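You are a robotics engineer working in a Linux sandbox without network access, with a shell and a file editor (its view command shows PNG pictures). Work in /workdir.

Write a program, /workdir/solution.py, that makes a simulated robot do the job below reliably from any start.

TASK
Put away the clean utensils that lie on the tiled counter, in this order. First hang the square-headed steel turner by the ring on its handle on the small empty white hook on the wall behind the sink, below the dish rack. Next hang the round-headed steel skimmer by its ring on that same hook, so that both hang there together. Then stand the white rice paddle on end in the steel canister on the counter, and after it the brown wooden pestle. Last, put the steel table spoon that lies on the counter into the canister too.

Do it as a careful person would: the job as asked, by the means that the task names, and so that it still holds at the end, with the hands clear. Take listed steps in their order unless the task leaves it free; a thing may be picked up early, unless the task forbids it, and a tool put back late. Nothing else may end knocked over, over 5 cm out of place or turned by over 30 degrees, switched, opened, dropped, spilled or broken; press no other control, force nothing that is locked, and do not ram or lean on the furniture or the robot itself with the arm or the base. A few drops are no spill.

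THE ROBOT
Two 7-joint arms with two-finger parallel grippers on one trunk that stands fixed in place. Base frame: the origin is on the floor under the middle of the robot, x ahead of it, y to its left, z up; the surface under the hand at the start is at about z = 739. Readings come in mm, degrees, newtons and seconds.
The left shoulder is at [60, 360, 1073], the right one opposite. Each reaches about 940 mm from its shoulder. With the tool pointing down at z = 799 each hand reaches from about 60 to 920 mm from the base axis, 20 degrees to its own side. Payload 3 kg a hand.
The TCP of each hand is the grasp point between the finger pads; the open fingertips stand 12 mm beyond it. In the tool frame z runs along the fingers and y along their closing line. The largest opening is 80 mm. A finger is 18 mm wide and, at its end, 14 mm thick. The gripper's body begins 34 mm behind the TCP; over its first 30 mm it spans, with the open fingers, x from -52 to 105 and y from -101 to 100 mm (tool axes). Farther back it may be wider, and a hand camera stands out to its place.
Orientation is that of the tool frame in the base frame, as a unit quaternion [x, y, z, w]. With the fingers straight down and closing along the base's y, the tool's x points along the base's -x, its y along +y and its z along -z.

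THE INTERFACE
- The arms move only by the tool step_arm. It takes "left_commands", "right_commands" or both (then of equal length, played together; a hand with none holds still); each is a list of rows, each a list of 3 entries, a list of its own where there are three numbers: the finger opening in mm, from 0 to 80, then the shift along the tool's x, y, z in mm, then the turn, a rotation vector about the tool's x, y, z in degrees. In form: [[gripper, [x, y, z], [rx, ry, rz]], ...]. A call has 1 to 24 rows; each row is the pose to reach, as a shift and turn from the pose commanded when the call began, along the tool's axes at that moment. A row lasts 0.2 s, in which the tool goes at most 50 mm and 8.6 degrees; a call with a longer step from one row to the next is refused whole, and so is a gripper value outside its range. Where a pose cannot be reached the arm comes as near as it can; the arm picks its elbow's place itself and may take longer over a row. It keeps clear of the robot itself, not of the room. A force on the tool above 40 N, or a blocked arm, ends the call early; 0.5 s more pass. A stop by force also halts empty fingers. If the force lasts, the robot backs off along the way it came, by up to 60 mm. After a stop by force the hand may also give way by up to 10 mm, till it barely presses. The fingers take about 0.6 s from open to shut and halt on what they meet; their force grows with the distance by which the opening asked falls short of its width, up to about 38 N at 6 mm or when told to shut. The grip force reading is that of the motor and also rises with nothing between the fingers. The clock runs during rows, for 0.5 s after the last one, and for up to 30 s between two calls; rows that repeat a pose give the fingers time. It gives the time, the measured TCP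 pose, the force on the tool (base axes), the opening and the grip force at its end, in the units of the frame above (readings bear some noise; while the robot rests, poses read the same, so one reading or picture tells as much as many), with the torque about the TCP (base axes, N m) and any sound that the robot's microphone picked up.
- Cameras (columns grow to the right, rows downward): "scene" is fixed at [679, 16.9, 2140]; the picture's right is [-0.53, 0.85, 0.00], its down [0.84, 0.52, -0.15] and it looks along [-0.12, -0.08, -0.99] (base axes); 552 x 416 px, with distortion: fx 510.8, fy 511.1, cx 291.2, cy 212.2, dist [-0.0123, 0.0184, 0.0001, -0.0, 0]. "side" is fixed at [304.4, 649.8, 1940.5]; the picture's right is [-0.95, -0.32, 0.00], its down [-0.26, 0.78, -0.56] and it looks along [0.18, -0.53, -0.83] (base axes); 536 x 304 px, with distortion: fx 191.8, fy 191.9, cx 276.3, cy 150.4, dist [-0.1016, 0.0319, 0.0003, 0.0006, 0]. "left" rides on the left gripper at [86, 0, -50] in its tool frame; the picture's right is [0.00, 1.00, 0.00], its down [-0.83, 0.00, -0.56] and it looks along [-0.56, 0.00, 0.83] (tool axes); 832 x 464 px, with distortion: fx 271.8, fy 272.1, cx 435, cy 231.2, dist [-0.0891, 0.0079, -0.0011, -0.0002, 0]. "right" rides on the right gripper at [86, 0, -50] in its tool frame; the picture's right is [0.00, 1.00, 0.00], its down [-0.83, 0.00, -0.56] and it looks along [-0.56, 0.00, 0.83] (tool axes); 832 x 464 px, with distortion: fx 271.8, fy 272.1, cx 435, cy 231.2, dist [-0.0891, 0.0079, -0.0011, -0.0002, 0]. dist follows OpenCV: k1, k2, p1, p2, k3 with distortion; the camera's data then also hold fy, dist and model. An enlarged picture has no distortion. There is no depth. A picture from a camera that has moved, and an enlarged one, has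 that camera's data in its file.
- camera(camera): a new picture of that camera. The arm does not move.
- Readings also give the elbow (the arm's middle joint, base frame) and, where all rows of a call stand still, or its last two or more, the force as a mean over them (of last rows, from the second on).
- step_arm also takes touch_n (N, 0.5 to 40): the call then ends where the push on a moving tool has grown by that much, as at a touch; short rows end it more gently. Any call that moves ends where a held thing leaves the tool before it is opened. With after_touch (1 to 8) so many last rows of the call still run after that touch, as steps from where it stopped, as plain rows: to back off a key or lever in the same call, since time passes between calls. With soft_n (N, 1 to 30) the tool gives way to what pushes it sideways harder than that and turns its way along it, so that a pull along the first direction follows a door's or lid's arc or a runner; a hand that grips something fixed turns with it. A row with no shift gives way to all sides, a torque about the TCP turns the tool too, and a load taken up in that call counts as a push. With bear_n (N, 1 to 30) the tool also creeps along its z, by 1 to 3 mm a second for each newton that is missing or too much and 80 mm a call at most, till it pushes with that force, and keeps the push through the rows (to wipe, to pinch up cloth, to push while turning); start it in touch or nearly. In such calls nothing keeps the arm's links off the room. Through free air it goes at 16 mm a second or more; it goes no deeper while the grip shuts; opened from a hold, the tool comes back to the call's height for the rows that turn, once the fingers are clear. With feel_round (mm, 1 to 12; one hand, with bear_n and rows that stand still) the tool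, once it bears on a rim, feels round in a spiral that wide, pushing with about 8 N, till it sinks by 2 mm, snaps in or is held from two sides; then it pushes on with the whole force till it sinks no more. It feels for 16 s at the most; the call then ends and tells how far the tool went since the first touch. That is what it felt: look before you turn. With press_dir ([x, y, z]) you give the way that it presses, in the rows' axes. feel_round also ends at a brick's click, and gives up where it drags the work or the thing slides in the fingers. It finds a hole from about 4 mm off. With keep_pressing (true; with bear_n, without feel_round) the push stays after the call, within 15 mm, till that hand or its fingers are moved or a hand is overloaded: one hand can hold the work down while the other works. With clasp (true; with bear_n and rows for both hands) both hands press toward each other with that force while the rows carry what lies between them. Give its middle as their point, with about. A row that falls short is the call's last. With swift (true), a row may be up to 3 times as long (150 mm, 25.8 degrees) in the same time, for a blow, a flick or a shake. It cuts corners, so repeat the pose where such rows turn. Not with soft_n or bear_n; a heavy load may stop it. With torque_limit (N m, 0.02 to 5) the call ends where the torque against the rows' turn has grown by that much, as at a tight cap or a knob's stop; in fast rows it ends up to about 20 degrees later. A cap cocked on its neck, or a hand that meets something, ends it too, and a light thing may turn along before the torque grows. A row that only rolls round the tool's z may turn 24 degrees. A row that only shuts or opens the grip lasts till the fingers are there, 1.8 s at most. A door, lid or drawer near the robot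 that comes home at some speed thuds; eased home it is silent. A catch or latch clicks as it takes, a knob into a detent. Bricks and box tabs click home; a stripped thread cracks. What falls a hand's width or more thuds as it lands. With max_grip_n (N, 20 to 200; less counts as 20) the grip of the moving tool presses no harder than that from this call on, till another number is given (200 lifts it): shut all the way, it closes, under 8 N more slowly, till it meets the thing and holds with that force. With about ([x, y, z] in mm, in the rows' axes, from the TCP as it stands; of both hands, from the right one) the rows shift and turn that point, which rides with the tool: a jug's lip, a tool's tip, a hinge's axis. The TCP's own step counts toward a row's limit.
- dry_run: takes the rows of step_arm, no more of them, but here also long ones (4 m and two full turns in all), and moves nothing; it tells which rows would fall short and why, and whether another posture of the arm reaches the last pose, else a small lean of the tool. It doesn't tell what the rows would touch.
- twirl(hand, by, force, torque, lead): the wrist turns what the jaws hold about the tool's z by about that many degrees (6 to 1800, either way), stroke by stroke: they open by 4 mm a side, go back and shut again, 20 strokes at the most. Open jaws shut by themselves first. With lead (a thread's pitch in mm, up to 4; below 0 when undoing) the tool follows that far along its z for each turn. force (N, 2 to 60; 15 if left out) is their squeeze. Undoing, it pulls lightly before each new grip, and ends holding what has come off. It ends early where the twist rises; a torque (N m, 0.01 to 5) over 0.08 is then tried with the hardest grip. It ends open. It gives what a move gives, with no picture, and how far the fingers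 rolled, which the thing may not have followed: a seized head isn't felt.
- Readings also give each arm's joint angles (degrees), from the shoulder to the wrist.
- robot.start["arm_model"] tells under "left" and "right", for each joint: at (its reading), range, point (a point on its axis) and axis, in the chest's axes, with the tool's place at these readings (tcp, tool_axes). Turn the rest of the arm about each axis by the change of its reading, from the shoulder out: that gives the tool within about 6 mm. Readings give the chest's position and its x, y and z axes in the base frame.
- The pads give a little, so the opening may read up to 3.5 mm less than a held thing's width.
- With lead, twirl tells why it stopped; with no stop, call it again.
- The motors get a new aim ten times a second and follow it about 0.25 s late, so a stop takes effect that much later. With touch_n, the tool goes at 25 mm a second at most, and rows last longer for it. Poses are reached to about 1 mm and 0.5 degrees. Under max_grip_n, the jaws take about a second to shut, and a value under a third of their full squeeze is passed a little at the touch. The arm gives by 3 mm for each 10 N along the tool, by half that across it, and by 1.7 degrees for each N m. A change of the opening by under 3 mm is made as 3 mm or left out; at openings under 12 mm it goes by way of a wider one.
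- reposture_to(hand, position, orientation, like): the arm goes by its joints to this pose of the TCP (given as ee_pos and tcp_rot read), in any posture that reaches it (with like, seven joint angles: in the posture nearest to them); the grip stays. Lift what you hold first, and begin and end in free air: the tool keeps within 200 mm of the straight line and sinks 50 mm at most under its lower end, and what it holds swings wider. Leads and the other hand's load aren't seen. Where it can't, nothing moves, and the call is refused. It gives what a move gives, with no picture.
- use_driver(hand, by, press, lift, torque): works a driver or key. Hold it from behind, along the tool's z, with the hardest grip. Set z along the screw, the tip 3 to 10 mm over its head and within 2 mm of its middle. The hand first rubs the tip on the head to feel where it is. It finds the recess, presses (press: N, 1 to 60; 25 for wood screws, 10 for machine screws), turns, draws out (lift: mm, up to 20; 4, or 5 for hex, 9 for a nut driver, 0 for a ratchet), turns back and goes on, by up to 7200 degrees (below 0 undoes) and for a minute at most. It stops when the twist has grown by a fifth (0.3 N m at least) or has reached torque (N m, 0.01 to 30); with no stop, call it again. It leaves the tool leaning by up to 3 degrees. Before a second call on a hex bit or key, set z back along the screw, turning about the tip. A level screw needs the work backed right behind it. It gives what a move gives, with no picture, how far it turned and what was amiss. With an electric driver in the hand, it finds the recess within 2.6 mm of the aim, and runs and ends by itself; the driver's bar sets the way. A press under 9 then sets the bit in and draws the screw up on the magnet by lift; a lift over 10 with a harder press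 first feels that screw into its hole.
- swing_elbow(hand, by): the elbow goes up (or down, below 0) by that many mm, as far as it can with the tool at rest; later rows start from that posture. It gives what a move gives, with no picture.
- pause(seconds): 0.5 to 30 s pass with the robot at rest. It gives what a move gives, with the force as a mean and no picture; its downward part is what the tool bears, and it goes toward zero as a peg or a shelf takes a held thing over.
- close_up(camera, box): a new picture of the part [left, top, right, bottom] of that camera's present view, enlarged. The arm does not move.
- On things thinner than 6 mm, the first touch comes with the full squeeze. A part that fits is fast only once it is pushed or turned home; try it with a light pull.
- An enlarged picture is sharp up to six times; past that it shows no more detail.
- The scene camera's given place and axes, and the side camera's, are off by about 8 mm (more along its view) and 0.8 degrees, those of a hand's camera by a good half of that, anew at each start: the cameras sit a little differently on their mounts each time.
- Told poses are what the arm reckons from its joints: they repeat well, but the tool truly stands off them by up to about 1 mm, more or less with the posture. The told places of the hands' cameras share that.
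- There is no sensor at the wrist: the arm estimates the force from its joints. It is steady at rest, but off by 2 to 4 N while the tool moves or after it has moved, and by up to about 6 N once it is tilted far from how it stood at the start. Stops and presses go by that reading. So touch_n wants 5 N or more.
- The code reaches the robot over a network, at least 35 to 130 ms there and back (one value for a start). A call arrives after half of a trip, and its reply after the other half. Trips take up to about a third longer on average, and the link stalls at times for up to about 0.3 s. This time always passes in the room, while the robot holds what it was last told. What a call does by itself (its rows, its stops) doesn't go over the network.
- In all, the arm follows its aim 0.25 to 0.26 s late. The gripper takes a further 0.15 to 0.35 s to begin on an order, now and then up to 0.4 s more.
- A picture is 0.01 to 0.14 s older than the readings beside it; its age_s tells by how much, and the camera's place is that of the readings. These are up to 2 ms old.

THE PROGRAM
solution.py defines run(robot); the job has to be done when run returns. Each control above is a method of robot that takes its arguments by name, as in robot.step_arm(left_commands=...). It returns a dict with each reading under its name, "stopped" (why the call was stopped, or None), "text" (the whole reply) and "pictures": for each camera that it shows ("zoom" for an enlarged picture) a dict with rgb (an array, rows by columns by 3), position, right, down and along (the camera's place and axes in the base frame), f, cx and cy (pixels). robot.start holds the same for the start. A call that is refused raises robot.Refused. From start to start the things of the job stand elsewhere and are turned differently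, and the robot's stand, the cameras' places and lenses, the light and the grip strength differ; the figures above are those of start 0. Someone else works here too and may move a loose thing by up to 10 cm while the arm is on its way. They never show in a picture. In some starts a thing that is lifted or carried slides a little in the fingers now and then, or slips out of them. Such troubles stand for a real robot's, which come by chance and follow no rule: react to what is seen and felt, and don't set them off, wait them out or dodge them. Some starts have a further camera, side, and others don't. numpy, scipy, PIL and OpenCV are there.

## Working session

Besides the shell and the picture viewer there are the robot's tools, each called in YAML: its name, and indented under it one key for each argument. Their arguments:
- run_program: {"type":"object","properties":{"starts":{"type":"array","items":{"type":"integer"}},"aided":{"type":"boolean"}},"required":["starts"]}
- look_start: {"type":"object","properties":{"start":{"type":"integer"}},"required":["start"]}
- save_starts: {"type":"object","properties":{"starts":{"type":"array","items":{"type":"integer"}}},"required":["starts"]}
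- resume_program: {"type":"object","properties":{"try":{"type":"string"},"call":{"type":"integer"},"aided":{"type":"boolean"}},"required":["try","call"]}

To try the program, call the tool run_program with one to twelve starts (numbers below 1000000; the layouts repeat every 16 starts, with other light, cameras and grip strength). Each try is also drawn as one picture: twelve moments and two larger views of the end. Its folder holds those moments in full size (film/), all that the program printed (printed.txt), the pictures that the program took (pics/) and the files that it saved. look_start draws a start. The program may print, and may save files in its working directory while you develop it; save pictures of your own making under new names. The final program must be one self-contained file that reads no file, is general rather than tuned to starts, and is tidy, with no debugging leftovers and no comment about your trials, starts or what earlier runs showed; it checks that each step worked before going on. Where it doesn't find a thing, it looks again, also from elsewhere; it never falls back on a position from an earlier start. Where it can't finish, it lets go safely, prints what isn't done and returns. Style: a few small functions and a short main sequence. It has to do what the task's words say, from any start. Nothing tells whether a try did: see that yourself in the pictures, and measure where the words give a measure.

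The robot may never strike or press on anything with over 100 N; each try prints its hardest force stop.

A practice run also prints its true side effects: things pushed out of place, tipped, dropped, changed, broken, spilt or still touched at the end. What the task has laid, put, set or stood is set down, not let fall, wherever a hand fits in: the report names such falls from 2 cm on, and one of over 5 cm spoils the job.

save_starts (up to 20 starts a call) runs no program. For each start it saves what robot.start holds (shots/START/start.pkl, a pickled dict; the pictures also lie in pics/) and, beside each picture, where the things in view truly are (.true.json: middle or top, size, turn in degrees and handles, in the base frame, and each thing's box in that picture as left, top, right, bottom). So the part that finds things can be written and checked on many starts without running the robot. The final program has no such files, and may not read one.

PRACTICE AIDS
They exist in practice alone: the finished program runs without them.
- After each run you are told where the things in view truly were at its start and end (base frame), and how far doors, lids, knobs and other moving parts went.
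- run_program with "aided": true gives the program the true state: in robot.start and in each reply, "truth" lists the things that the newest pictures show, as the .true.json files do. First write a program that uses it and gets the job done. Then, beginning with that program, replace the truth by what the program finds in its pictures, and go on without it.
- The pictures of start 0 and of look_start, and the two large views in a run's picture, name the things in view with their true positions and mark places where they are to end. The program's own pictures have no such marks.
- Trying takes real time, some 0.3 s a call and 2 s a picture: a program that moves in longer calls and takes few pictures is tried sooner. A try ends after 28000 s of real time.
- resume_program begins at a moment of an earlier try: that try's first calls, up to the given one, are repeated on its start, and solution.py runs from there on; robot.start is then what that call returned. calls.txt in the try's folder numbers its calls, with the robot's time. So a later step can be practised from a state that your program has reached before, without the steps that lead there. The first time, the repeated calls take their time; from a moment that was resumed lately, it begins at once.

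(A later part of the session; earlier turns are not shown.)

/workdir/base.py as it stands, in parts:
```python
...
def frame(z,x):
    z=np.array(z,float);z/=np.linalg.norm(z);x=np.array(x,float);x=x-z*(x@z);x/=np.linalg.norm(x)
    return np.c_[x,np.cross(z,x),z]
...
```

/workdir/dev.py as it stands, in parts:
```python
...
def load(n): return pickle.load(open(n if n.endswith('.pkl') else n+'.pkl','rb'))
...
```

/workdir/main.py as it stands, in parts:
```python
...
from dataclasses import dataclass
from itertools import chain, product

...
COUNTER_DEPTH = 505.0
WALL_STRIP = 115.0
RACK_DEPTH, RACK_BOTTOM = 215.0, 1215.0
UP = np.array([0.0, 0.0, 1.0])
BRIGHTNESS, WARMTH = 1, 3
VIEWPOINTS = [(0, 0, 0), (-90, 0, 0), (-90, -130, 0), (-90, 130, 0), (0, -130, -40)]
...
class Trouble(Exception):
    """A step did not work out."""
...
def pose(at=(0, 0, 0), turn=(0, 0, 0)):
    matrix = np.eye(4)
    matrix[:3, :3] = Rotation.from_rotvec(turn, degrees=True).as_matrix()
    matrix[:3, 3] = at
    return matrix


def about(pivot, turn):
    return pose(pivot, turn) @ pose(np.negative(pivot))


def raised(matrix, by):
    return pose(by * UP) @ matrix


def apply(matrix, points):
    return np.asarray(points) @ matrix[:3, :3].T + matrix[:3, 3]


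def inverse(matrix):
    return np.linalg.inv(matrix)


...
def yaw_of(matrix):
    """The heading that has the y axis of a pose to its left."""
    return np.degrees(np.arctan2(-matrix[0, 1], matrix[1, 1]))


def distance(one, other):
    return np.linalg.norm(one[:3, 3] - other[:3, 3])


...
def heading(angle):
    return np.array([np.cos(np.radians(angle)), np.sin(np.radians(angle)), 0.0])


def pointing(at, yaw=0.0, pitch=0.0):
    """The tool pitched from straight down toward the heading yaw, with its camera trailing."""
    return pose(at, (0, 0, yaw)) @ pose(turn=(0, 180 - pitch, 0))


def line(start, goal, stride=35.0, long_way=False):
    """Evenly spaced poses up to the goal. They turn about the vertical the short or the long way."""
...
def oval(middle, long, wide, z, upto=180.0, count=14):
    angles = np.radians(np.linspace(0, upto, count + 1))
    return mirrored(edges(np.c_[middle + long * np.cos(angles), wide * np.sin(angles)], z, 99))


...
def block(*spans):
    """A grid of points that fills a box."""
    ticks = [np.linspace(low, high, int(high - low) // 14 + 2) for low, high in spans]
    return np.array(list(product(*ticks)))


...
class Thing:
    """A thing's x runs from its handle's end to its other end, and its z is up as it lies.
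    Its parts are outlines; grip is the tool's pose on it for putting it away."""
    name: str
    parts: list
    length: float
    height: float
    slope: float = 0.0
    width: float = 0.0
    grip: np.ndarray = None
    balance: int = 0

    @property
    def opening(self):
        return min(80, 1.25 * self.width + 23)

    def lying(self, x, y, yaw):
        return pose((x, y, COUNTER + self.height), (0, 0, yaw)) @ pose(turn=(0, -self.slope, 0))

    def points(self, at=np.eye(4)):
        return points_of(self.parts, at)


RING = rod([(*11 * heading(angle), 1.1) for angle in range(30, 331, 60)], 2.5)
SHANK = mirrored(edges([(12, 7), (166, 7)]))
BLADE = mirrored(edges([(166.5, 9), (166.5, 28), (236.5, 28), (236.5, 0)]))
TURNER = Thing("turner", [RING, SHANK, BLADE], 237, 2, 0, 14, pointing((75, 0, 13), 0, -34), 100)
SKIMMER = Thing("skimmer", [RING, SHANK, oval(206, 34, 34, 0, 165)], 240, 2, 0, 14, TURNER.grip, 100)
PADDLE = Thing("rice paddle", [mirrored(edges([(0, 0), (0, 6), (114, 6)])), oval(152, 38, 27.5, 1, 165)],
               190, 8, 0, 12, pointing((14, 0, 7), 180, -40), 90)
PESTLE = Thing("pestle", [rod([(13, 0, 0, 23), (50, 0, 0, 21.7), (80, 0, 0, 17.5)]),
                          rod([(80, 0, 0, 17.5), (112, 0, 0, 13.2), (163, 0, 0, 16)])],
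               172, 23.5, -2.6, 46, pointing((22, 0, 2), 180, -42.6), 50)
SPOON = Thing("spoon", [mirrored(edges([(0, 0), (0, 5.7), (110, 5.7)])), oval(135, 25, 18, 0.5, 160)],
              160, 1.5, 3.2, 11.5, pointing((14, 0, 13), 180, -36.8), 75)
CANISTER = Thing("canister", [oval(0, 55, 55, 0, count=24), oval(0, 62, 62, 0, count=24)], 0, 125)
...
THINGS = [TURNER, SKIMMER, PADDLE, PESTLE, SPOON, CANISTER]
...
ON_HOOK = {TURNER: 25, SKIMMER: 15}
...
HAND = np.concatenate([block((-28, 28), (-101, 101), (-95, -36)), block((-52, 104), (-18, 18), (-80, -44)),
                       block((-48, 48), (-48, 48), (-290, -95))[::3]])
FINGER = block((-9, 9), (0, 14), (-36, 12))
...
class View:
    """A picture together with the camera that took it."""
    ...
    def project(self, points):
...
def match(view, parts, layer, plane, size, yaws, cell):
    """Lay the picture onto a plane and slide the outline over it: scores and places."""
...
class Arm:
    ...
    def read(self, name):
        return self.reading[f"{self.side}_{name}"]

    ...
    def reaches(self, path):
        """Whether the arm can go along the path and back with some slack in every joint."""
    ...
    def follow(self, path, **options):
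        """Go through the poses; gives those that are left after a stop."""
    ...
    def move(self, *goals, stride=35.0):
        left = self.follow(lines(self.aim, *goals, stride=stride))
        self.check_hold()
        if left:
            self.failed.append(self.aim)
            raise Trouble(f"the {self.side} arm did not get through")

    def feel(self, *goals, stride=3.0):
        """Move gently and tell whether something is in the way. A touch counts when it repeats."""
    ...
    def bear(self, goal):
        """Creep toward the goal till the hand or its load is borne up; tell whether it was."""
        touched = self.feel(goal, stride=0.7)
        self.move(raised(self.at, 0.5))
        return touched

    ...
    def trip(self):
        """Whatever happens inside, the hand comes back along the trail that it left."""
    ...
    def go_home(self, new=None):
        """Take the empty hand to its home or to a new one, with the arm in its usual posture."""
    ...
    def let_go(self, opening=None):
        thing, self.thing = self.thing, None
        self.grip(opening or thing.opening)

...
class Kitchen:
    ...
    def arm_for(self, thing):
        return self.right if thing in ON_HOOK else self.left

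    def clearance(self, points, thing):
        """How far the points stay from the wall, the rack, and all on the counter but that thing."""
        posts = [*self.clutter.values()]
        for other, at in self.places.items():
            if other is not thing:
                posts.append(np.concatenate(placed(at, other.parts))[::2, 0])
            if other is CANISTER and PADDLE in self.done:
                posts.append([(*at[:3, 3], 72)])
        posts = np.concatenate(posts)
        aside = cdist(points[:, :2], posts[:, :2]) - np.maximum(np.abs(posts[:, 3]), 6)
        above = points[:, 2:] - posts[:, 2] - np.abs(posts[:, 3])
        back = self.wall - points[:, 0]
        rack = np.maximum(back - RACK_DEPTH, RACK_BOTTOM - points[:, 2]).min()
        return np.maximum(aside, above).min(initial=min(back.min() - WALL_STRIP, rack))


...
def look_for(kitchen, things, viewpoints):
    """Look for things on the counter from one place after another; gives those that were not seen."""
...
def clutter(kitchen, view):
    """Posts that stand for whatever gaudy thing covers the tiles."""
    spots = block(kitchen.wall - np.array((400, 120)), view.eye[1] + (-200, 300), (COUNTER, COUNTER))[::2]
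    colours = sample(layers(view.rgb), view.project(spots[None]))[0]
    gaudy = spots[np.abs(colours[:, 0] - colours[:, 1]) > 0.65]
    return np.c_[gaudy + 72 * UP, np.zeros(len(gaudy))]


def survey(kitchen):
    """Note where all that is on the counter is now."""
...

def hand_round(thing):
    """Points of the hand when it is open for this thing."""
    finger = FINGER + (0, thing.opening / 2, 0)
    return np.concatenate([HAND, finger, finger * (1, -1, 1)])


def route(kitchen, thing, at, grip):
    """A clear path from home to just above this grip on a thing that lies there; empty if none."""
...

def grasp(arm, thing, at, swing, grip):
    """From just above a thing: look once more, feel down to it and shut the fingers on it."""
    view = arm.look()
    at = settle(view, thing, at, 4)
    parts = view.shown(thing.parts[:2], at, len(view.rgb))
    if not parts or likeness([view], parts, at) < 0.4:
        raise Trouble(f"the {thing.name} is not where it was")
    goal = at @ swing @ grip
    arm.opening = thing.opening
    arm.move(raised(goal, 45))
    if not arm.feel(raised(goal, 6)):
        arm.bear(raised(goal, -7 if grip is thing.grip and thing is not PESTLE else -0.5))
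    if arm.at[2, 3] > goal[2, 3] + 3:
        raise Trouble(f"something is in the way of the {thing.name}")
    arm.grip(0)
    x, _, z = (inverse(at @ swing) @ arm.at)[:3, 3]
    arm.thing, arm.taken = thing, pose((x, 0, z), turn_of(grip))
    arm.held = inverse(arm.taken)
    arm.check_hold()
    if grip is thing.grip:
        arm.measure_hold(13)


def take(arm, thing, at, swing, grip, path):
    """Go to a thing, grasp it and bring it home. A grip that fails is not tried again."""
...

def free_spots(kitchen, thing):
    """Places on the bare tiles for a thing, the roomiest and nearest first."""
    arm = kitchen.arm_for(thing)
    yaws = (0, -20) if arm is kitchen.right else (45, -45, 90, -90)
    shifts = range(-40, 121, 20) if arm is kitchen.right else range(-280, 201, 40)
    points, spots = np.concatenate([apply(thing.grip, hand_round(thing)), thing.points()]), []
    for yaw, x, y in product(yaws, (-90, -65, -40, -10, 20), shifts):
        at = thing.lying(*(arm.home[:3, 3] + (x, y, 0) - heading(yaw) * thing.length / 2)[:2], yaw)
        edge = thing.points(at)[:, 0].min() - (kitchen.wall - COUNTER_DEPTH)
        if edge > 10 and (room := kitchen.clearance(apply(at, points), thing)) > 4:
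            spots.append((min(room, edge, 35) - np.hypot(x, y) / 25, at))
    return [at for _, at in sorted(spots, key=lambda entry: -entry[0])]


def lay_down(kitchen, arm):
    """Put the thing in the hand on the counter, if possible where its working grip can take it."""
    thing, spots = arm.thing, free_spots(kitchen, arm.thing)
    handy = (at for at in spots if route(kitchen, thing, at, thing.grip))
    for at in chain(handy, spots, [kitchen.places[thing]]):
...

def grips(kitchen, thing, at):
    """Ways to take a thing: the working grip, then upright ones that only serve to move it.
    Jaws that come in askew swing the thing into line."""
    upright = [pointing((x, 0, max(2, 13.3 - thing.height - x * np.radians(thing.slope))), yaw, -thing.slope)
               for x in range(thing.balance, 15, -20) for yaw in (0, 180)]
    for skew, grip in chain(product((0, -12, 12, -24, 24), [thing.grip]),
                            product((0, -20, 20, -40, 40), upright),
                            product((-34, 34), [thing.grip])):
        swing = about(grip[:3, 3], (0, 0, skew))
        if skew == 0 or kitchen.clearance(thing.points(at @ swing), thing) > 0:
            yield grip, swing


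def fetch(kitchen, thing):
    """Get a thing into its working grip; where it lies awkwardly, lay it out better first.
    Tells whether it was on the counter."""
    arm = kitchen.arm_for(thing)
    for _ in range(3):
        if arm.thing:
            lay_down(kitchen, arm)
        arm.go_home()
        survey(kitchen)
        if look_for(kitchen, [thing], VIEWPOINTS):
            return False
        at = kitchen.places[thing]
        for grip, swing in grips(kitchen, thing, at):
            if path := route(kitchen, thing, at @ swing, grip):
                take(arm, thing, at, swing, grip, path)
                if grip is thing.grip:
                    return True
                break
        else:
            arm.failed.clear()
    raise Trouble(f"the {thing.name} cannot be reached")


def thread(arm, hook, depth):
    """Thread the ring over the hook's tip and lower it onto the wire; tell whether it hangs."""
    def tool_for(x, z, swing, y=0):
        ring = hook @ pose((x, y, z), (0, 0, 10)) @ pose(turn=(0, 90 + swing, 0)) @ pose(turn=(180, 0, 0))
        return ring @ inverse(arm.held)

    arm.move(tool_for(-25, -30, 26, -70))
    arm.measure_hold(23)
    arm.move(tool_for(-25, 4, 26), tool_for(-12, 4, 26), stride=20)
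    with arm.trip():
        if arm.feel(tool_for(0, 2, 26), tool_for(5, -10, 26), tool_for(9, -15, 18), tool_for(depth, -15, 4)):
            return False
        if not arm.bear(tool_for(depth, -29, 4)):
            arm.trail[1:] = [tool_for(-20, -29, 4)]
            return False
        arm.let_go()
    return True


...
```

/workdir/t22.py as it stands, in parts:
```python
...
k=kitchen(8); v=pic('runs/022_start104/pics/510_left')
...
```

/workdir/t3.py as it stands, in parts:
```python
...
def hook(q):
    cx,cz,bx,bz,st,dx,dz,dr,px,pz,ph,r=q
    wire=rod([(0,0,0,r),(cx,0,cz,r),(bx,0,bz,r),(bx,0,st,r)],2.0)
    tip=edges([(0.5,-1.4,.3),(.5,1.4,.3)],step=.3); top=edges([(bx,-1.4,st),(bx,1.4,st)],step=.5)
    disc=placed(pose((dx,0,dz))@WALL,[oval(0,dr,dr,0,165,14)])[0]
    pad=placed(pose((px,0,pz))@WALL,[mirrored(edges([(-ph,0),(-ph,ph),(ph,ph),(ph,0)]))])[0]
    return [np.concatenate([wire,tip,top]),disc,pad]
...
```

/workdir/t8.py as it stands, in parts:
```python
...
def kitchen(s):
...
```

```bash
cd /workdir && cat > t23.py <<'E'
import re,glob
R=re.compile(r' *(\S+) #(\d+) ([lr]) (\S+) \((\S+) (\S+) (\S+) \| y(\S+)\) p(\S+) .* gap (\S+)(.*)')
for f in sorted(glob.glob('runs/0*/log.txt')):
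    L=open(f).read().split('\n'); last={}; home={}
    for i,l in enumerate(L):
        if (m:=R.match(l)):
            if m[4].endswith('fetch>go_home'): home[m[3]]=(float(m[5]),float(m[6]))
            if 'left the tool' in m[11]: last=m
        if m2:=re.search(r'TROUBLE the (?:rice )?(\w+) is not in the hand',l):
            for l2 in L[i:i+60]:
                if (m3:=re.search(r'like \S*(?:is_utensil|spot) %s v\d+ \((\S+) (\S+) \S+ \| \S+ \S+ (\S+)\) \[.*?\] (\S+) (.*)'%m2[1],l2)) and float(m3[4])>.72:
                    h=home.get('r' if m2[1] in('turner','skimmer') else 'l',(0,0))
                    print(f[5:-8],m2[1],'lost at',last and (round(float(last[5])-h[0]),round(float(last[6])-h[1]),round(float(last[7])-739)),'origin',round(float(m3[1])-h[0]),round(float(m3[2])-h[1]),'yaw',m3[3],m3[4],m3[5][:50]); break
            else: print(f[5:-8],m2[1],'??')
            last={}
E
python3 t23.py; grep -h -o '"name": "plastic colander"[^}]*' -r runs/021_start72 shots 2>/dev/null | head -3; python3 - <<'E'
import pickle,glob
for f in sorted(glob.glob('/workdir/runs/021_start72/v*.pkl'))[::-1][:1]:
    d=pickle.load(open(f,'rb'))
    for n,t in d['truth'].items():
        if t['centre'][2]<1000: print(n,t['centre'],t.get('size'))
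E
```

```text
013_start26 skimmer ??
013_start28 paddle lost at {} origin -45 -21 yaw -99.3 0.93 TRUE [-0.8 -1.7 -3. ] tilt 0/-0 age 0
014_start12 turner lost at (-47, -16, 173) origin -146 8 yaw -12.5 0.83 TRUE [-1.4  1.5  0. ] tilt 90/-0 age 0
014_start12 paddle lost at (-89, -205, 53) origin -88 -219 yaw 89.4 0.91 TRUE [-3.2  2.5 -3. ] tilt 0/-0 age 0
014_start26 skimmer lost at {} origin -104 107 yaw 0.9 0.81 TRUE [-0.7 -2.   0. ] tilt 90/-0 age 0
014_start26 paddle lost at {} origin -97 -240 yaw 91.9 0.85 TRUE [ 0.9 -3.7 -3. ] tilt 0/-0 age 0
014_start26 paddle lost at (-127, -98, 104) origin -142 -116 yaw 46.2 0.94 TRUE [ 3.8 -2.4 -3. ] tilt 0/-0 age 0
014_start29 paddle lost at {} origin 34 -282 yaw 152.6 0.93 TRUE [ 2.9 -0.1 -3. ] tilt 0/-0 age 0
014_start29 paddle lost at (-46, -239, 98) origin 57 -282 yaw 156.4 0.93 TRUE [ 2.8 -0.8 -3. ] tilt 0/-0 age 0
016_start46 turner lost at (-21, -18, 161) origin -140 -25 yaw 0.7 0.94 TRUE [-3.6 -3.6  0. ] tilt 90/-0 age 0
017_start40 turner lost at (-26, -24, 27) origin -102 -22 yaw -0.2 0.92 TRUE [ 0.4 -2.3  0. ] tilt 90/-0 age 0
017_start47 paddle lost at (-93, -161, 46) origin -88 -180 yaw 90.4 0.90 TRUE [ 3.4  1.2 -3. ] tilt 0/-0 age 0
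019_start52 turner lost at (-24, -26, 27) origin -100 -29 yaw 0.7 0.90 TRUE [-1.7  0.4  0. ] tilt 90/-0 age 0
019_start52 spoon lost at (-3, 2, 312) origin 156 -6 yaw 177.1 0.91 TRUE [-0.1 -0.5 -4. ] tilt 3/-3 age 0
019_start52 spoon lost at (-2, -1, 276) origin 94 -38 yaw 158.3 0.89 TRUE [ 1.  -0.2 -4. ] tilt 3/-3 age 0
019_start52 spoon lost at (-58, -48, 122) origin -78 -70 yaw 45.5 0.83 TRUE [-0.1  0.3 -4. ] tilt 3/-3 age 0
019_start57 paddle lost at (-82, -83, 209) origin -75 9 yaw -95.6 0.89 TRUE [ 1.8  0.1 -3. ] tilt 0/-0 age 0
019_start57 paddle lost at (-77, -6, 32) origin -76 10 yaw -95.5 0.88 TRUE [ 2.2  0.1 -3. ] tilt 0/-0 age 0
019_start59 spoon lost at (-47, -38, 167) origin -52 -66 yaw 66.2 0.84 TRUE [-0.4 -1.5 -3.9] tilt 3/-3 age 0
019_start61 paddle lost at (-68, 180, 56) origin -77 191 yaw -44.0 0.97 TRUE [-0.8 -3.7 -3. ] tilt 0/-0 age 0
020_start49 spoon lost at (-53, 53, 129) origin -46 23 yaw 101.6 0.83 TRUE [-3.8  1.4 -3.8] tilt 3/-3 age 0
020_start49 spoon lost at (-48, 33, 37) origin -47 23 yaw 101.1 0.88 TRUE [-3.4  2.  -3.8] tilt 3/-3 age 0
020_start49 spoon lost at (-37, 26, 178) origin -92 3 yaw 74.3 0.85 TRUE [-2.9 -0.6 -3.8] tilt 3/-3 age 0
020_start50 skimmer lost at (0, 84, 161) origin -135 105 yaw 0.8 0.87 TRUE [-1.4 -0.8  0. ] tilt 90/-0 age 0
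020_start50 spoon lost at (1, 0, 321) origin 157 -14 yaw 170.6 0.84 TRUE [ 2.4  1.8 -4.1] tilt 3/-3 age 0
020_start50 spoon lost at (-58, -46, 40) origin -69 -54 yaw 43.9 0.84 TRUE [-3.  -0.5 -3.8] tilt 3/-3 age 0
020_start57 paddle lost at (-146, -145, 40) origin -157 -134 yaw -42.8 0.87 TRUE [ 0.9 -0.8 -3. ] tilt 0/-0 age 0
020_start57 spoon lost at (0, 0, 321) origin -87 -25 yaw 9.1 0.83 TRUE [ 4.1 -1.6 -1.2] tilt 180/-3 age 0
020_start58 paddle lost at {} origin -61 -92 yaw 46.4 0.94 TRUE [-4.1  0.8 -3. ] tilt 0/-0 age 0
020_start62 paddle lost at {} origin -119 -158 yaw 8.1 0.93 TRUE [ 0.1 -1.3 -3. ] tilt 0/-0 age 0
021_start76 turner lost at (-26, -26, 136) origin -122 -24 yaw -0.9 0.90 TRUE [-3.8  1.8  0. ] tilt 90/-0 age 0
021_start76 paddle lost at {} origin -33 -168 yaw 91.1 0.95 TRUE [-0.4 -0.2 -3. ] tilt 0/-0 age 0Traceback (most recent call last):
  File "<stdin>", line 5, in <module>
KeyError: 'centre'
```

```bash
cd /workdir && python3 - <<'E'
s=open('main.py').read()
old=s[s.index('def grips(kitchen'):s.index('def fetch(')]
new='''def grips(kitchen, thing, at):
    """Ways to take a thing: the working grip, then upright and leaning ones that only serve to move it.
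    Jaws that come in askew swing the thing into line."""
    def others(pitch, height):
        return [pointing((x, 0, max(2, height - thing.height - x * np.radians(thing.slope))),
                         yaw, pitch - thing.slope * np.cos(np.radians(yaw)))
                for x in thing.holds for yaw in (0, 180)]

    for skew, grip in chain(product((0, -12, 12, -24, 24), [thing.grip]),
                            product((0, -20, 20, -40, 40), others(0, 13.3)),
                            product((0, -20, 20, -34, 34), others(-35, 15)),
                            product((-34, 34), [thing.grip])):
        swing = about(grip[:3, 3], (0, 0, skew))
        if skew == 0 or kitchen.clearance(thing.points(at @ swing), thing) > 0:
            yield grip, swing


'''
print(old)
E
python3 - <<'E'
import sys; sys.path.insert(0,'/workdir')
from main import *
for th in (SPOON,PESTLE):
  at=th.lying(0,0,0)
  for yaw in (0,180):
    print(th.name,yaw,(at@pointing((50,0,0),yaw,-th.slope))[:3,2].round(3))
  print((at@th.grip)[:3,2], np.degrees(np.arcsin((at@th.grip)[0,2])))
E
```

```text
def grips(kitchen, thing, at):
    """Ways to take a thing: the working grip, then upright ones that only serve to move it.
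    Jaws that come in askew swing the thing into line."""
    upright = [pointing((x, 0, max(2, 13.3 - thing.height - x * np.radians(thing.slope))), yaw, -thing.slope)
               for x in range(thing.balance, 15, -20) for yaw in (0, 180)]
    for skew, grip in chain(product((0, -12, 12, -24, 24), [thing.grip]),
                            product((0, -20, 20, -40, 40), upright),
                            product((-34, 34), [thing.grip])):
        swing = about(grip[:3, 3], (0, 0, skew))
        if skew == 0 or kitchen.clearance(thing.points(at @ swing), thing) > 0:
            yield grip, swing



spoon 0 [ 0.  0. -1.]
spoon 180 [ 0.111 -0.    -0.994]
[ 6.42787610e-01 -7.33592333e-17 -7.66044443e-01] 40.00000000000002
pestle 0 [-0.  0. -1.]
pestle 180 [-0.091  0.    -0.996]
[ 6.42787610e-01 -8.28933990e-17 -7.66044443e-01] 39.99999999999999
```

```bash
cd /workdir && python3 - <<'E'
s=open('main.py').read()
old=s[s.index('def grips(kitchen'):s.index('def fetch(')]
new='''def grips(kitchen, thing, at):
    """Ways to take a thing: the working grip, then upright and leaning ones that only serve to move it.
    Jaws that come in askew swing the thing into line."""
    def others(pitch, height):
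        return [pointing((x, 0, max(2, height - thing.height - x * np.radians(thing.slope))),
                         yaw, pitch - thing.slope * heading(yaw)[0])
                for x in thing.holds for yaw in (0, 180)]

    for skew, grip in chain(product((0, -12, 12, -24, 24), [thing.grip]),
                            product((0, -20, 20), others(0, 13.3) + others(-35, 15)),
                            product((-40, 40), others(0, 13.3)),
                            product((-34, 34), [thing.grip] + others(-35, 15))):
        swing = about(grip[:3, 3], (0, 0, skew))
        if skew == 0 or kitchen.clearance(thing.points(at @ swing), thing) > 0:
            yield grip, swing


'''
s=s.replace(old,new)
s=s.replace("    balance: int = 0\n","    holds: tuple = ()\n")
s=s.replace('''    Its parts are outlines; grip is the tool's pose on it for putting it away."""''','''    Its parts are outlines, grip is the tool's pose on it for putting it away, and holds are
    further places along it by which it can be moved."""''')
s=s.replace('''TURNER = Thing("turner", [RING, SHANK, BLADE], 237, 2, 0, 14, pointing((75, 0, 13), 0, -34), 100)
SKIMMER = Thing("skimmer", [RING, SHANK, oval(206, 34, 34, 0, 165)], 240, 2, 0, 14, TURNER.grip, 100)''',
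'''TURNER = Thing("turner", [RING, SHANK, BLADE],
               237, 2, 0, 14, pointing((75, 0, 13), 0, -34), (100, 80, 60, 40, 20, 125, 148))
SKIMMER = Thing("skimmer", [RING, SHANK, oval(206, 34, 34, 0, 165)], 240, 2, 0, 14, TURNER.grip, TURNER.holds)''')
s=s.replace("pointing((14, 0, 7), 180, -40), 90)","pointing((14, 0, 7), 180, -40), (90, 70, 50, 30))")
s=s.replace("pointing((22, 0, 2), 180, -42.6), 50)","pointing((22, 0, 2), 180, -42.6), (50, 30, 70))")
s=s.replace("pointing((14, 0, 13), 180, -36.8), 75)","pointing((14, 0, 13), 180, -36.8), (75, 55, 35, 95))")
open('main.py','w').write(s)
E
cat > t24.py <<'E'
from t8 import *
from PIL import Image
import collections
def pic(p):
    j=json.load(open(p+'.json')); j={k:(np.array(v) if isinstance(v,list) else v) for k,v in j.items()}; j['rgb']=np.array(Image.open(p+'.png').convert('RGB')); return View(j)
v=pic('runs/022_start104/pics/510_left'); k8=kitchen(8); C=clutter(k8,v); C[:,:2]-=k8.hook[:2,3]
def plan2(k,thing):
    at=k.places[thing]
    for grip,swing in grips(k,thing,at):
        if route(k,thing,at@swing,grip): break
    else: return 'NONE',''
    if grip is thing.grip: return 'work','s%.0f'%yaw_of(swing)
    kind='up' if (at@grip)[2,2]<-.97 else 'lean'; d='s%.0f x%.0f y%.0f'%(yaw_of(swing),grip[0,3],yaw_of(grip))
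    S=free_spots(k,thing)
    for a in S:
        if route(k,thing,a,thing.grip) and route(k,thing,a,grip): return kind,d
    return kind+('-nohandy' if any(route(k,thing,a,grip) for a in S) else '-noroom'),d
if __name__=='__main__':
  rng=np.random.default_rng(int(sys.argv[3]) if len(sys.argv)>3 else 0); i=int(sys.argv[1]); thing=THINGS[i]; cnt=collections.Counter()
  while sum(cnt.values())<int(sys.argv[2]):
    s=rng.integers(16); k=kitchen(s)
    for th in THINGS[:i]: k.done.append(th); del k.places[th]
    c=C.copy(); c[:,:2]+=k.hook[:2,3]; k.clutter[1]=c
    k.clutter[0]=k.clutter[0][k.clutter[0][:,1]<k.hook[1,3]+700]
    arm=k.arm_for(thing); m=arm.home[:3,3]+(10,-10,0)+rng.normal(0,75,3)*(1,1,0); yaw=rng.uniform(-180,180)
    at=thing.lying(*(m-heading(yaw)*thing.length/2)[:2],yaw); P=thing.points(at)
    col=np.hypot(P[:,0]-(k.wall-125),P[:,1]-k.hook[1,3]-1024).min()-108
    keep=k.clutter; k.clutter={0:keep[0]}; cl=k.clearance(P,thing); k.clutter=keep
    if col<3 or cl<0 or P[:,0].min()<k.wall-COUNTER_DEPTH: continue
    k.places[thing]=at; r,d=plan2(k,thing); cnt[r]+=1
    if r not in('work','up'): print(s,(m-arm.home[:3,3])[:2].round(),round(yaw),'col %.0f cl %.0f'%(col,cl),r,d)
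  print(thing.name,cnt)
E
python3 t22.py | grep -v "cl -" | head; (timeout 550 python3 t24.py 4 300 > v/o4.txt &  timeout 550 python3 t24.py 2 200 > v/o2.txt; wait); cat v/o4.txt v/o2.txt | grep -v " lean s"
```

```text
wall 842.0
105 [615.33 404.33 811.     0.  ] [722.   626.56 811.     0.  ]
u s-0 x95 y-0 cl 3 | n30 c-1 j5:18 | n33 c6 j5:-4 | n30 c-1 j5:-9 | n33 c6 j3:-209
u s20 x95 y180 cl 9 | n7 c14 j4:35 | n51 c1 j7:-148 | n4 c-11 j4:36 | n51 c-20 j7:-159
u s20 x75 y-0 cl 16 | n30 c-8 j5:13 | n32 c0 j5:5 | n30 c-8 j7:-124 | n32 c0 j7:-54
u s20 x95 y-0 cl 24 | n30 c-1 j5:8 | n32 c7 j5:-0 | n30 c-1 j5:-178 | n32 c7 j3:-1481
u s34 x55 y-0 cl 15 | n28 c-22 j5:30 | n34 c-1 j5:12 | n28 c-22 j5:25 | n34 c-1 j7:-159
u s34 x35 y-0 cl 2 | n28 c-29 j5:34 | n34 c-6 j7:-21 | n28 c-29 j5:33 | n34 c-6 j7:-109
[[-164.  164.]
 [ -99.   99.]Traceback (most recent call last):
  File "/workdir/t24.py", line 21, in <module>
    s=rng.integers(16); k=kitchen(s)
                          ~~~~~~~^^^
  File "/workdir/t8.py", line 14, in kitchen
    k.places={th:true_pose(s,th) for th in THINGS}
                 ~~~~~~~~~^^^^^^
  File "/workdir/dev.py", line 18, in true_pose
    t=tr[{'turner':'steel turner','skimmer':'steel skimmer','spoon':'table spoon','canister':'steel canister'}.get(th.name,th.name)]
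      ~~^^^^^^^^^^^^^^^^^^^^^^^^^^^^^^^^^^^^^^^^^^^^^^^^^^^^^^^^^^^^^^^^^^^^^^^^^^^^^^^^^^^^^^^^^^^^^^^^^^^^^^^^^^^^^^^^^^^^^^^^^^^^
IndexError: invalid index to scalar variable.
Traceback (most recent call last):
  File "/workdir/t24.py", line 21, in <module>
    s=rng.integers(16); k=kitchen(s)
                          ~~~~~~~^^^
  File "/workdir/t8.py", line 14, in kitchen
    k.places={th:true_pose(s,th) for th in THINGS}
                 ~~~~~~~~~^^^^^^
  File "/workdir/dev.py", line 18, in true_pose
    t=tr[{'turner':'steel turner','skimmer':'steel skimmer','spoon':'table spoon','canister':'steel canister'}.get(th.name,th.name)]
      ~~^^^^^^^^^^^^^^^^^^^^^^^^^^^^^^^^^^^^^^^^^^^^^^^^^^^^^^^^^^^^^^^^^^^^^^^^^^^^^^^^^^^^^^^^^^^^^^^^^^^^^^^^^^^^^^^^^^^^^^^^^^^^
IndexError: invalid index to scalar variable.
```

```bash
cd /workdir && sed -i 's/s=rng.integers(16)/s=int(rng.integers(16))/' t24.py && export OMP_NUM_THREADS=1 && (timeout 550 python3 t24.py 4 300 > v/o4.txt &  timeout 550 python3 t24.py 2 200 > v/o2.txt; wait); cat v/o4.txt v/o2.txt | grep -v " lean s"
```

```text
3 [  75. -106.] 84 col 89 cl 15 NONE 
1 [  16. -117.] -99 col 136 cl 16 NONE 
10 [102.  15.] 148 col 38 cl 52 NONE 
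7 [70. 54.] 107 col 35 cl 126 NONE 
13 [72. 80.] 113 col 35 cl 116 NONE 
4 [82. 31.] 123 col 43 cl 95 NONE 
0 [107.  24.] 156 col 21 cl 42 NONE 
9 [ 14. -97.] -128 col 110 cl 39 NONE 
13 [104. -81.] 172 col 105 cl 24 NONE 
8 [72. 31.] 102 col 33 cl 111 NONE 
7 [70. 42.] 120 col 49 cl 110 NONE 
14 [ 54. -87.] -118 col 78 cl 29 NONE 
13 [142. -63.] 46 col 20 cl 24 NONE 
5 [131. -69.] -1 col 70 cl 12 NONE 
1 [79. 35.] 92 col 15 cl 69 NONE 
14 [  62. -100.] -174 col 114 cl 11 NONE 
1 [ 71. -62.] -150 col 53 cl 39 NONE 
13 [ 77. -88.] -125 col 65 cl 52 NONE 
2 [69. 89.] 113 col 34 cl 120 NONE 
10 [119. -93.] -60 col 87 cl 58 NONE 
14 [66. 61.] -80 col 44 cl 102 NONE 
11 [129. -53.] -10 col 63 cl 17 NONE 
12 [ 124. -106.] 142 col 112 cl 19 NONE 
spoon Counter({'work': 138, 'up': 132, 'NONE': 23, 'lean': 7})
14 [  37. -101.] -159 col 98 cl 21 NONE 
5 [-40. -43.] -147 col 101 cl 2 NONE 
6 [-36. 127.] 162 col 53 cl 4 NONE 
12 [-18. -27.] -146 col 74 cl 12 NONE 
13 [72. 80.] 113 col 27 cl 6 NONE 
13 [-37. -85.] -27 col 173 cl 1 NONE 
12 [  99. -105.] -16 col 116 cl 2 NONE 
5 [  5. -11.] 45 col 49 cl 9 NONE 
12 [-10. -97.] -172 col 133 cl 13 NONE 
14 [  62. -100.] -174 col 108 cl 6 NONE 
2 [ -6. -88.] -83 col 147 cl 1 NONE 
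12 [64. 31.] 174 col 4 cl 16 NONE 
12 [-23.  52.] 26 col 47 cl 6 NONE 
15 [  83. -106.] -179 col 116 cl 7 NONE 
6 [95. 93.] 120 col 5 cl 14 NONE 
11 [55. 17.] 174 col 20 cl 4 NONE 
15 [-41.  39.] 179 col 72 cl 5 NONE 
11 [  70. -127.] 178 col 145 cl 11 NONE 
12 [-76. 116.] 38 col 107 cl 4 NONE 
4 [ 37. 123.] -75 col 37 cl 6 NONE 
13 [ 53. 109.] -115 col 26 cl 48 NONE 
11 [32.  7.] -180 col 34 cl 10 NONE 
3 [  0. -26.] -143 col 59 cl 2 NONE 
6 [ 55. 101.] -102 col 38 cl 0 NONE 
14 [-6. 54.] -127 col 51 cl 2 NONE 
rice paddle Counter({'up': 94, 'work': 76, 'NONE': 25, 'lean': 5})
```

```bash
cd /workdir && python3 - <<'E'
s=open('main.py').read()
old=s[s.index('def free_spots(kitchen'):s.index('def thread(')]
new='''def free_spots(kitchen, thing, grip, yaws):
    """Places on the bare tiles for a thing and the hand at that grip, the roomiest and nearest first."""
    arm = kitchen.arm_for(thing)
    shifts = range(-40, 121, 20) if arm is kitchen.right else range(-280, 201, 40)
    points, spots = np.concatenate([apply(grip, hand_round(thing)), thing.points()]), []
    for yaw, x, y in product(yaws, (-90, -65, -40, -10, 20), shifts):
        at = thing.lying(*(arm.home[:3, 3] + (x, y, 0) - heading(yaw) * thing.length / 2)[:2], yaw)
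        edge = thing.points(at)[:, 0].min() - (kitchen.wall - COUNTER_DEPTH)
        if edge > 10 and (room := kitchen.clearance(apply(at, points), thing)) > 4:
            spots.append((min(room, edge, 35) - np.hypot(x, y) / 25, at))
    return [at for _, at in sorted(spots, key=lambda entry: -entry[0])]


def lay_down(kitchen, arm):
    """Put the thing in the hand on the counter, if possible where its working grip can take it."""
    thing = arm.thing
    spots = free_spots(kitchen, thing, thing.grip, (0, -20) if arm is kitchen.right else (45, -45, 90, -90))
    handy = (at for at in spots if route(kitchen, thing, at, thing.grip))
    for at in chain(handy, spots, [kitchen.places[thing]]):
        if path := route(kitchen, thing, at, arm.taken):
            kitchen.places[thing] = at
            with arm.trip():
                arm.move(*path)
                if not arm.feel(raised(at @ arm.taken, 6)):
                    arm.bear(at @ arm.taken)
                arm.let_go()
            return
    raise Trouble(f"there is no room for the {thing.name}")


def slides(kitchen, thing, at):
    """Ways to slide a thing out to where the hand fits round it: the hand's pose on it, and the shift."""
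    spots = free_spots(kitchen, thing, thing.upright(thing.holds[0], 0), [yaw_of(at)])
    hand, cramped = hand_round(thing), min(1, kitchen.clearance(thing.points(at), thing) - 1)
    for spot in sorted(spots, key=lambda spot: abs(distance(at, spot) - 70)):
        way = line(at, spot, 15)
        if all(kitchen.clearance(thing.points(step), thing) > cramped for step in way):
            for x, yaw in product(thing.holds, range(0, 360, 20)):
                press = pointing((x, 0, 14), yaw)
                if all(kitchen.clearance(apply(step @ press, hand), thing) > 3 for step in [at, *way]):
                    yield press, spot @ inverse(at)


def slide_out(kitchen, thing, at):
    """Press the shut fingers on a thing that lies too tight for any grip, and slide it to free tiles."""
    arm = kitchen.arm_for(thing)
    for press, shift in islice(slides(kitchen, thing, at), 60):
        if path := route(kitchen, thing, at, press):
            arm.opening = 0.0
            with arm.trip():
                arm.move(*path)
                with arm.trip():
                    arm.feel(raised(at @ press, -6))
                    arm.follow(line(arm.aim, shift @ arm.aim, 6), bear_n=8)
                    arm.trail[1:] = [raised(arm.aim, 65)]
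            return
    raise Trouble(f"the {thing.name} cannot be reached")


def grips(kitchen, thing, at):
    """Ways to take a thing: the working grip, then upright ones that only serve to move it.
    Jaws that come in askew swing the thing into line."""
    upright = [thing.upright(x, yaw) for x, yaw in product(thing.holds, (0, 180))]
    for skew, grip in chain(product((0, -12, 12, -24, 24), [thing.grip]),
                            product((0, -20, 20, -40, 40), upright)):
        swing = about(grip[:3, 3], (0, 0, skew))
        if skew == 0 or kitchen.clearance(thing.points(at @ swing), thing) > 0:
            yield grip, swing


def fetch(kitchen, thing):
    """Get a thing into its working grip; where it lies awkwardly, lay it out better first.
    Tells whether it was on the counter."""
    arm = kitchen.arm_for(thing)
    for _ in range(4):
        if arm.thing:
            lay_down(kitchen, arm)
        arm.go_home()
        survey(kitchen)
        if look_for(kitchen, [thing], VIEWPOINTS):
            return False
        at = kitchen.places[thing]
        for grip, swing in grips(kitchen, thing, at):
            if path := route(kitchen, thing, at @ swing, grip):
                take(arm, thing, at, swing, grip, path)
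                if grip is thing.grip:
                    return True
                break
        else:
            arm.failed.clear()
            slide_out(kitchen, thing, at)
    raise Trouble(f"the {thing.name} did not come to lie handy")


'''
s=s.replace(old,new)
s=s.replace("from itertools import chain, product","from itertools import chain, islice, product")
s=s.replace('''    def points(self, at=np.eye(4)):
''','''    def upright(self, x, yaw):
        """A grip from straight above, with the fingertips just off the counter."""
        z = max(2, 13.3 - self.height - x * np.radians(self.slope))
        return pointing((x, 0, z), yaw, -self.slope * heading(yaw)[0])

    def points(self, at=np.eye(4)):
''')
open('main.py','w').write(s)
t=open('t8.py').read().replace("S=free_spots(k,thing)","S=free_spots(k,thing,thing.grip,(0,-20) if thing in ON_HOOK else (45,-45,90,-90))"); open('t8.py','w').write(t)
t=open('t24.py').read().replace("S=free_spots(k,thing)","S=free_spots(k,thing,thing.grip,(0,-20) if thing in ON_HOOK else (45,-45,90,-90))")
t=t.replace("    else: return 'NONE',''\n","""    else:
        if depth: return 'NONE',''
        t0=time.time(); n=0
        for n,(press,shift) in enumerate(islice(slides(k,thing,at),60)):
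            if route(k,thing,at,press):
                k.places[thing]=shift@at; dt=time.time()-t0; r,d=plan2(k,thing,1)
                return 'slide-'+r,'n%d x%.0f by %s %.1fs'%(n,press[0,3],shift[:2,3].round(),dt)
        return 'NONE','n%d %.1fs'%(n,time.time()-t0)
""").replace("def plan2(k,thing):","def plan2(k,thing,depth=0):")
open('t24.py','w').write(t)
E
export OMP_NUM_THREADS=1; (timeout 550 python3 t24.py 4 300 > v/o4.txt &  timeout 550 python3 t24.py 2 200 > v/o2.txt; wait); cat v/o4.txt v/o2.txt
```

```text
14 [  37. -101.] -159 col 110 cl 34 slide-up n0 x95 by [-47.  61.] 0.2s
3 [  75. -106.] 84 col 89 cl 15 NONE n0 5.3s
1 [  16. -117.] -99 col 136 cl 16 slide-work n0 x55 by [-56.  37.] 0.1s
10 [102.  15.] 148 col 38 cl 52 NONE n0 2.4s
7 [70. 54.] 107 col 35 cl 126 NONE n0 4.7s
13 [72. 80.] 113 col 35 cl 116 NONE n0 5.5s
4 [82. 31.] 123 col 43 cl 95 slide-up n0 x35 by [-62. -31.] 0.2s
0 [107.  24.] 156 col 21 cl 42 NONE n0 2.0s
9 [ 14. -97.] -128 col 110 cl 39 slide-up n0 x35 by [-54.  57.] 0.2s
13 [104. -81.] 172 col 105 cl 24 slide-up n1 x95 by [-84.   1.] 0.2s
8 [72. 31.] 102 col 33 cl 111 slide-up n0 x75 by [-52. -31.] 0.1s
7 [70. 42.] 120 col 49 cl 110 NONE n0 5.0s
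14 [ 54. -87.] -118 col 78 cl 29 slide-up n0 x75 by [-64.   7.] 0.1s
13 [142. -63.] 46 col 20 cl 24 NONE n0 4.3s
5 [131. -69.] -1 col 70 cl 12 NONE n0 2.3s
1 [79. 35.] 92 col 15 cl 69 slide-up n0 x55 by [-59. -35.] 0.2s
14 [  62. -100.] -174 col 114 cl 11 NONE n0 3.3s
1 [ 71. -62.] -150 col 53 cl 39 NONE n29 4.0s
13 [ 77. -88.] -125 col 65 cl 52 slide-up n1 x75 by [-57.  48.] 0.2s
2 [69. 89.] 113 col 34 cl 120 NONE n0 5.1s
10 [119. -93.] -60 col 87 cl 58 slide-work n6 x55 by [-99.  13.] 0.4s
14 [66. 61.] -80 col 44 cl 102 NONE n0 5.6s
11 [129. -53.] -10 col 63 cl 17 slide-work n0 x75 by [-109.   13.] 0.1s
1 [ 73. -27.] 141 col 91 cl 31 slide-up n2 x95 by [-53.  27.] 0.3s
12 [ 124. -106.] 142 col 112 cl 19 NONE n32 4.8s
spoon Counter({'work': 138, 'up': 137, 'NONE': 13, 'slide-up': 9, 'slide-work': 3})
14 [  37. -101.] -159 col 98 cl 21 slide-up n0 x90 by [-77. -19.] 0.2s
5 [-40. -43.] -147 col 101 cl 2 NONE n0 0.1s
6 [-36. 127.] 162 col 53 cl 4 slide-up n2 x90 by [-4. 73.] 0.5s
12 [-18. -27.] -146 col 74 cl 12 slide-up n0 x90 by [-47. -13.] 0.2s
13 [72. 80.] 113 col 27 cl 6 NONE n0 2.0s
13 [-37. -85.] -27 col 173 cl 1 slide-work n0 x90 by [  -3. -115.] 0.1s
12 [  99. -105.] -16 col 116 cl 2 NONE n0 0.1s
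5 [  5. -11.] 45 col 49 cl 9 NONE n0 0.1s
12 [-10. -97.] -172 col 133 cl 13 slide-up n0 x90 by [-30. -63.] 0.1s
14 [  62. -100.] -174 col 108 cl 6 NONE n0 0.2s
2 [ -6. -88.] -83 col 147 cl 1 slide-up n0 x70 by [ -4. -72.] 0.2s
12 [64. 31.] 174 col 4 cl 16 NONE n0 0.1s
12 [-23.  52.] 26 col 47 cl 6 slide-up n0 x90 by [-42. -52.] 0.2s
15 [  83. -106.] -179 col 116 cl 7 NONE n0 0.2s
6 [95. 93.] 120 col 5 cl 14 NONE n0 1.0s
11 [55. 17.] 174 col 20 cl 4 slide-up n0 x90 by [-95. -17.] 0.1s
15 [-41.  39.] 179 col 72 cl 5 slide-up n1 x90 by [  1. -39.] 0.3s
11 [  70. -127.] 178 col 145 cl 11 NONE n0 0.1s
12 [-76. 116.] 38 col 107 cl 4 slide-up n0 x70 by [36. 44.] 0.2s
14 [ 17. 110.] -93 col 76 cl 2 slide-work n0 x90 by [-27.  90.] 0.2s
4 [ 37. 123.] -75 col 37 cl 6 NONE n0 0.1s
13 [ 53. 109.] -115 col 26 cl 48 NONE n0 1.9s
11 [32.  7.] -180 col 34 cl 10 slide-up n0 x90 by [-72.  -7.] 0.2s
3 [  0. -26.] -143 col 59 cl 2 slide-up n0 x90 by [-10. 106.] 0.2s
6 [ 55. 101.] -102 col 38 cl 0 NONE n0 0.2s
14 [-6. 54.] -127 col 51 cl 2 slide-up n0 x90 by [ -59. -134.] 0.2s
rice paddle Counter({'up': 98, 'work': 76, 'slide-up': 12, 'NONE': 12, 'slide-work': 2})
```

```bash
cd /workdir && python3 - <<'E'
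s=open('main.py').read()
old=s[s.index('def slides(kitchen'):s.index('def grips(')]
new='''def slides(kitchen, thing, at):
    """Ways to slide a thing out to where the hand fits round it: the shut hand's pose on it, and the shift."""
    def room(points, *poses):
        return min(kitchen.clearance(apply(one, points), thing) for one in poses)

    cramped = min(1, room(thing.points(), at) - 1)
    for reach, angle in product((40, 70, 110), range(0, 360, 20)):
        shift = pose(reach * heading(angle))
        way = line(at, shift @ at, 15)
        if (kitchen.margin(thing.points(way[-1])) > 10 and room(thing.points(), *way) > cramped
                and any(room(hand(thing.opening), way[-1] @ thing.upright(x, 0)) > 10 for x in thing.holds)):
            for pitch, x, yaw in product((0, -35), thing.holds, range(0, 360, 20)):
                press = pointing((x, 0, 15), yaw, pitch)
                if all(room(hand(0), step @ press) > 3 for step in (at, *way)):
                    yield press, shift


def slide_out(kitchen, thing, at):
    """Press the shut fingers on a thing that lies too tight for any grip, and slide it to free tiles."""
    arm = kitchen.arm_for(thing)
    for press, shift in islice(slides(kitchen, thing, at), 60):
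        if path := route(kitchen, thing, at, press, shut=True):
            arm.opening = 0.0
            with arm.trip():
                arm.move(*path)
                with arm.trip():
                    arm.feel(raised(at @ press, -7))
                    arm.follow(line(arm.aim, shift @ arm.aim, 6), bear_n=8)
                    arm.trail[1:] = [raised(arm.aim, 65)]
            return
    raise Trouble(f"the {thing.name} cannot be reached")


'''
s=s.replace(old,new)
old=s[s.index('def hand_round('):s.index('def grasp(')]
new='''def hand(opening):
    """Points of the hand, in the tool frame."""
    finger = FINGER + (0, opening / 2, 0)
    return np.concatenate([HAND, finger, finger * (1, -1, 1)])


def route(kitchen, thing, at, grip, shut=False):
    """A clear path from home to just above this grip on a thing that lies there; empty if none."""
    arm, goal, points = kitchen.arm_for(thing), at @ grip, hand(0 if shut else thing.opening)
    if kitchen.clearance(apply(goal, points), thing) < 3:
        return []
    if not shut:
        points = np.concatenate([points, thing.points(inverse(grip))])
    for lift, long_way in product((110, 200), (False, True)):
        path = line(arm.aim, raised(goal, lift), long_way=long_way)
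        if (len(path) < 45 and all(kitchen.clearance(apply(step, points), thing) > 3 for step in path[::-2])
                and arm.reaches(path + [goal])):
            return path + [raised(goal, 65)]
    return []


'''
s=s.replace(old,new)
old=s[s.index('def free_spots('):s.index('    handy = (at for at in spots')]
new='''def free_spots(kitchen, thing):
    """Places on the bare tiles for a thing, the roomiest and nearest first."""
    arm = kitchen.arm_for(thing)
    yaws = (0, -20) if arm is kitchen.right else (45, -45, 90, -90)
    shifts = range(-40, 121, 20) if arm is kitchen.right else range(-280, 201, 40)
    points, spots = np.concatenate([apply(thing.grip, hand(thing.opening)), thing.points()]), []
    for yaw, x, y in product(yaws, (-90, -65, -40, -10, 20), shifts):
        at = thing.lying(*(arm.home[:3, 3] + (x, y, 0) - heading(yaw) * thing.length / 2)[:2], yaw)
        edge = kitchen.margin(thing.points(at))
        if edge > 10 and (room := kitchen.clearance(apply(at, points), thing)) > 4:
            spots.append((min(room, edge, 35) - np.hypot(x, y) / 25, at))
    return [at for _, at in sorted(spots, key=lambda entry: -entry[0])]


def lay_down(kitchen, arm):
    """Put the thing in the hand on the counter, if possible where its working grip can take it."""
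    thing, spots = arm.thing, free_spots(kitchen, arm.thing)
'''
s=s.replace(old,new)
s=s.replace('''    def clearance(self, points, thing):
''','''    def margin(self, points):
        """How far the points stay from the counter's front edge and from the sink."""
        return (points[:, :2] - (self.wall - COUNTER_DEPTH, self.hook[1, 3] + HOOK_TO_TILES)).min()

    def clearance(self, points, thing):
''')
s=s.replace("WALL_STRIP = 115.0\n","WALL_STRIP = 115.0\nHOOK_TO_TILES = 370.0\n")
open('main.py','w').write(s)
for f in('t8.py','t24.py'):
    t=open(f).read().replace("S=free_spots(k,thing,thing.grip,(0,-20) if thing in ON_HOOK else (45,-45,90,-90))","S=free_spots(k,thing)").replace("route(k,thing,at,press)","route(k,thing,at,press,True)"); open(f,'w').write(t)
E
python3 - <<'E'
import sys; sys.path.insert(0,'/workdir'); import os; os.chdir('/workdir')
from t24 import *
g=block((300,850),(-300,100),(739,739))
P=v.project(g)
for px in [(40,128),(143,287),(100,250),(60,190)]:
    d=np.linalg.norm(P-px,axis=1); print(px,g[d.argmin()], g[d.argmin()][1]+504, d.min())
E
export OMP_NUM_THREADS=1; (timeout 550 python3 t24.py 4 300 > v/o4.txt &  timeout 550 python3 t24.py 2 200 > v/o2.txt; wait); cat v/o4.txt v/o2.txt | grep -v "slide-up n\|slide-work n"
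```

```text
(40, 128) [ 465.   -231.03  739.  ] 272.9655172413793 1.8015211285349995
(143, 287) [ 808.75 -244.83  739.  ] 259.17241379310343 1.3033424280865054
(100, 250) [ 712.5 -300.   739. ] 204.0 2.327593668607716
(60, 190) [ 575.   -286.21  739.  ] 217.79310344827587 1.3225189529071162
3 [  75. -106.] 84 col 89 cl 15 NONE n8 2.9s
0 [107.  24.] 156 col 21 cl 42 NONE n27 4.2s
13 [142. -63.] 46 col 20 cl 24 NONE n2 0.8s
14 [  62. -100.] -174 col 114 cl 11 NONE n0 2.4s
1 [ 71. -62.] -150 col 53 cl 39 NONE n20 2.0s
12 [ 124. -106.] 142 col 112 cl 19 NONE n11 1.4s
spoon Counter({'work': 138, 'up': 137, 'slide-up': 17, 'NONE': 6, 'slide-work': 2})
5 [-40. -43.] -147 col 101 cl 2 NONE n0 0.1s
5 [  5. -11.] 45 col 49 cl 9 NONE n0 0.1s
14 [  62. -100.] -174 col 108 cl 6 NONE n0 0.6s
12 [64. 31.] 174 col 4 cl 16 NONE n0 0.1s
15 [  83. -106.] -179 col 116 cl 7 NONE n0 0.2s
6 [95. 93.] 120 col 5 cl 14 NONE n0 0.2s
11 [  70. -127.] 178 col 145 cl 11 NONE n0 0.1s
11 [32.  7.] -180 col 34 cl 10 NONE n0 0.1s
6 [ 55. 101.] -102 col 38 cl 0 NONE n0 0.1s
14 [-6. 54.] -127 col 51 cl 2 NONE n0 0.1s
rice paddle Counter({'up': 98, 'work': 76, 'slide-up': 11, 'NONE': 10, 'slide-work': 5})
```

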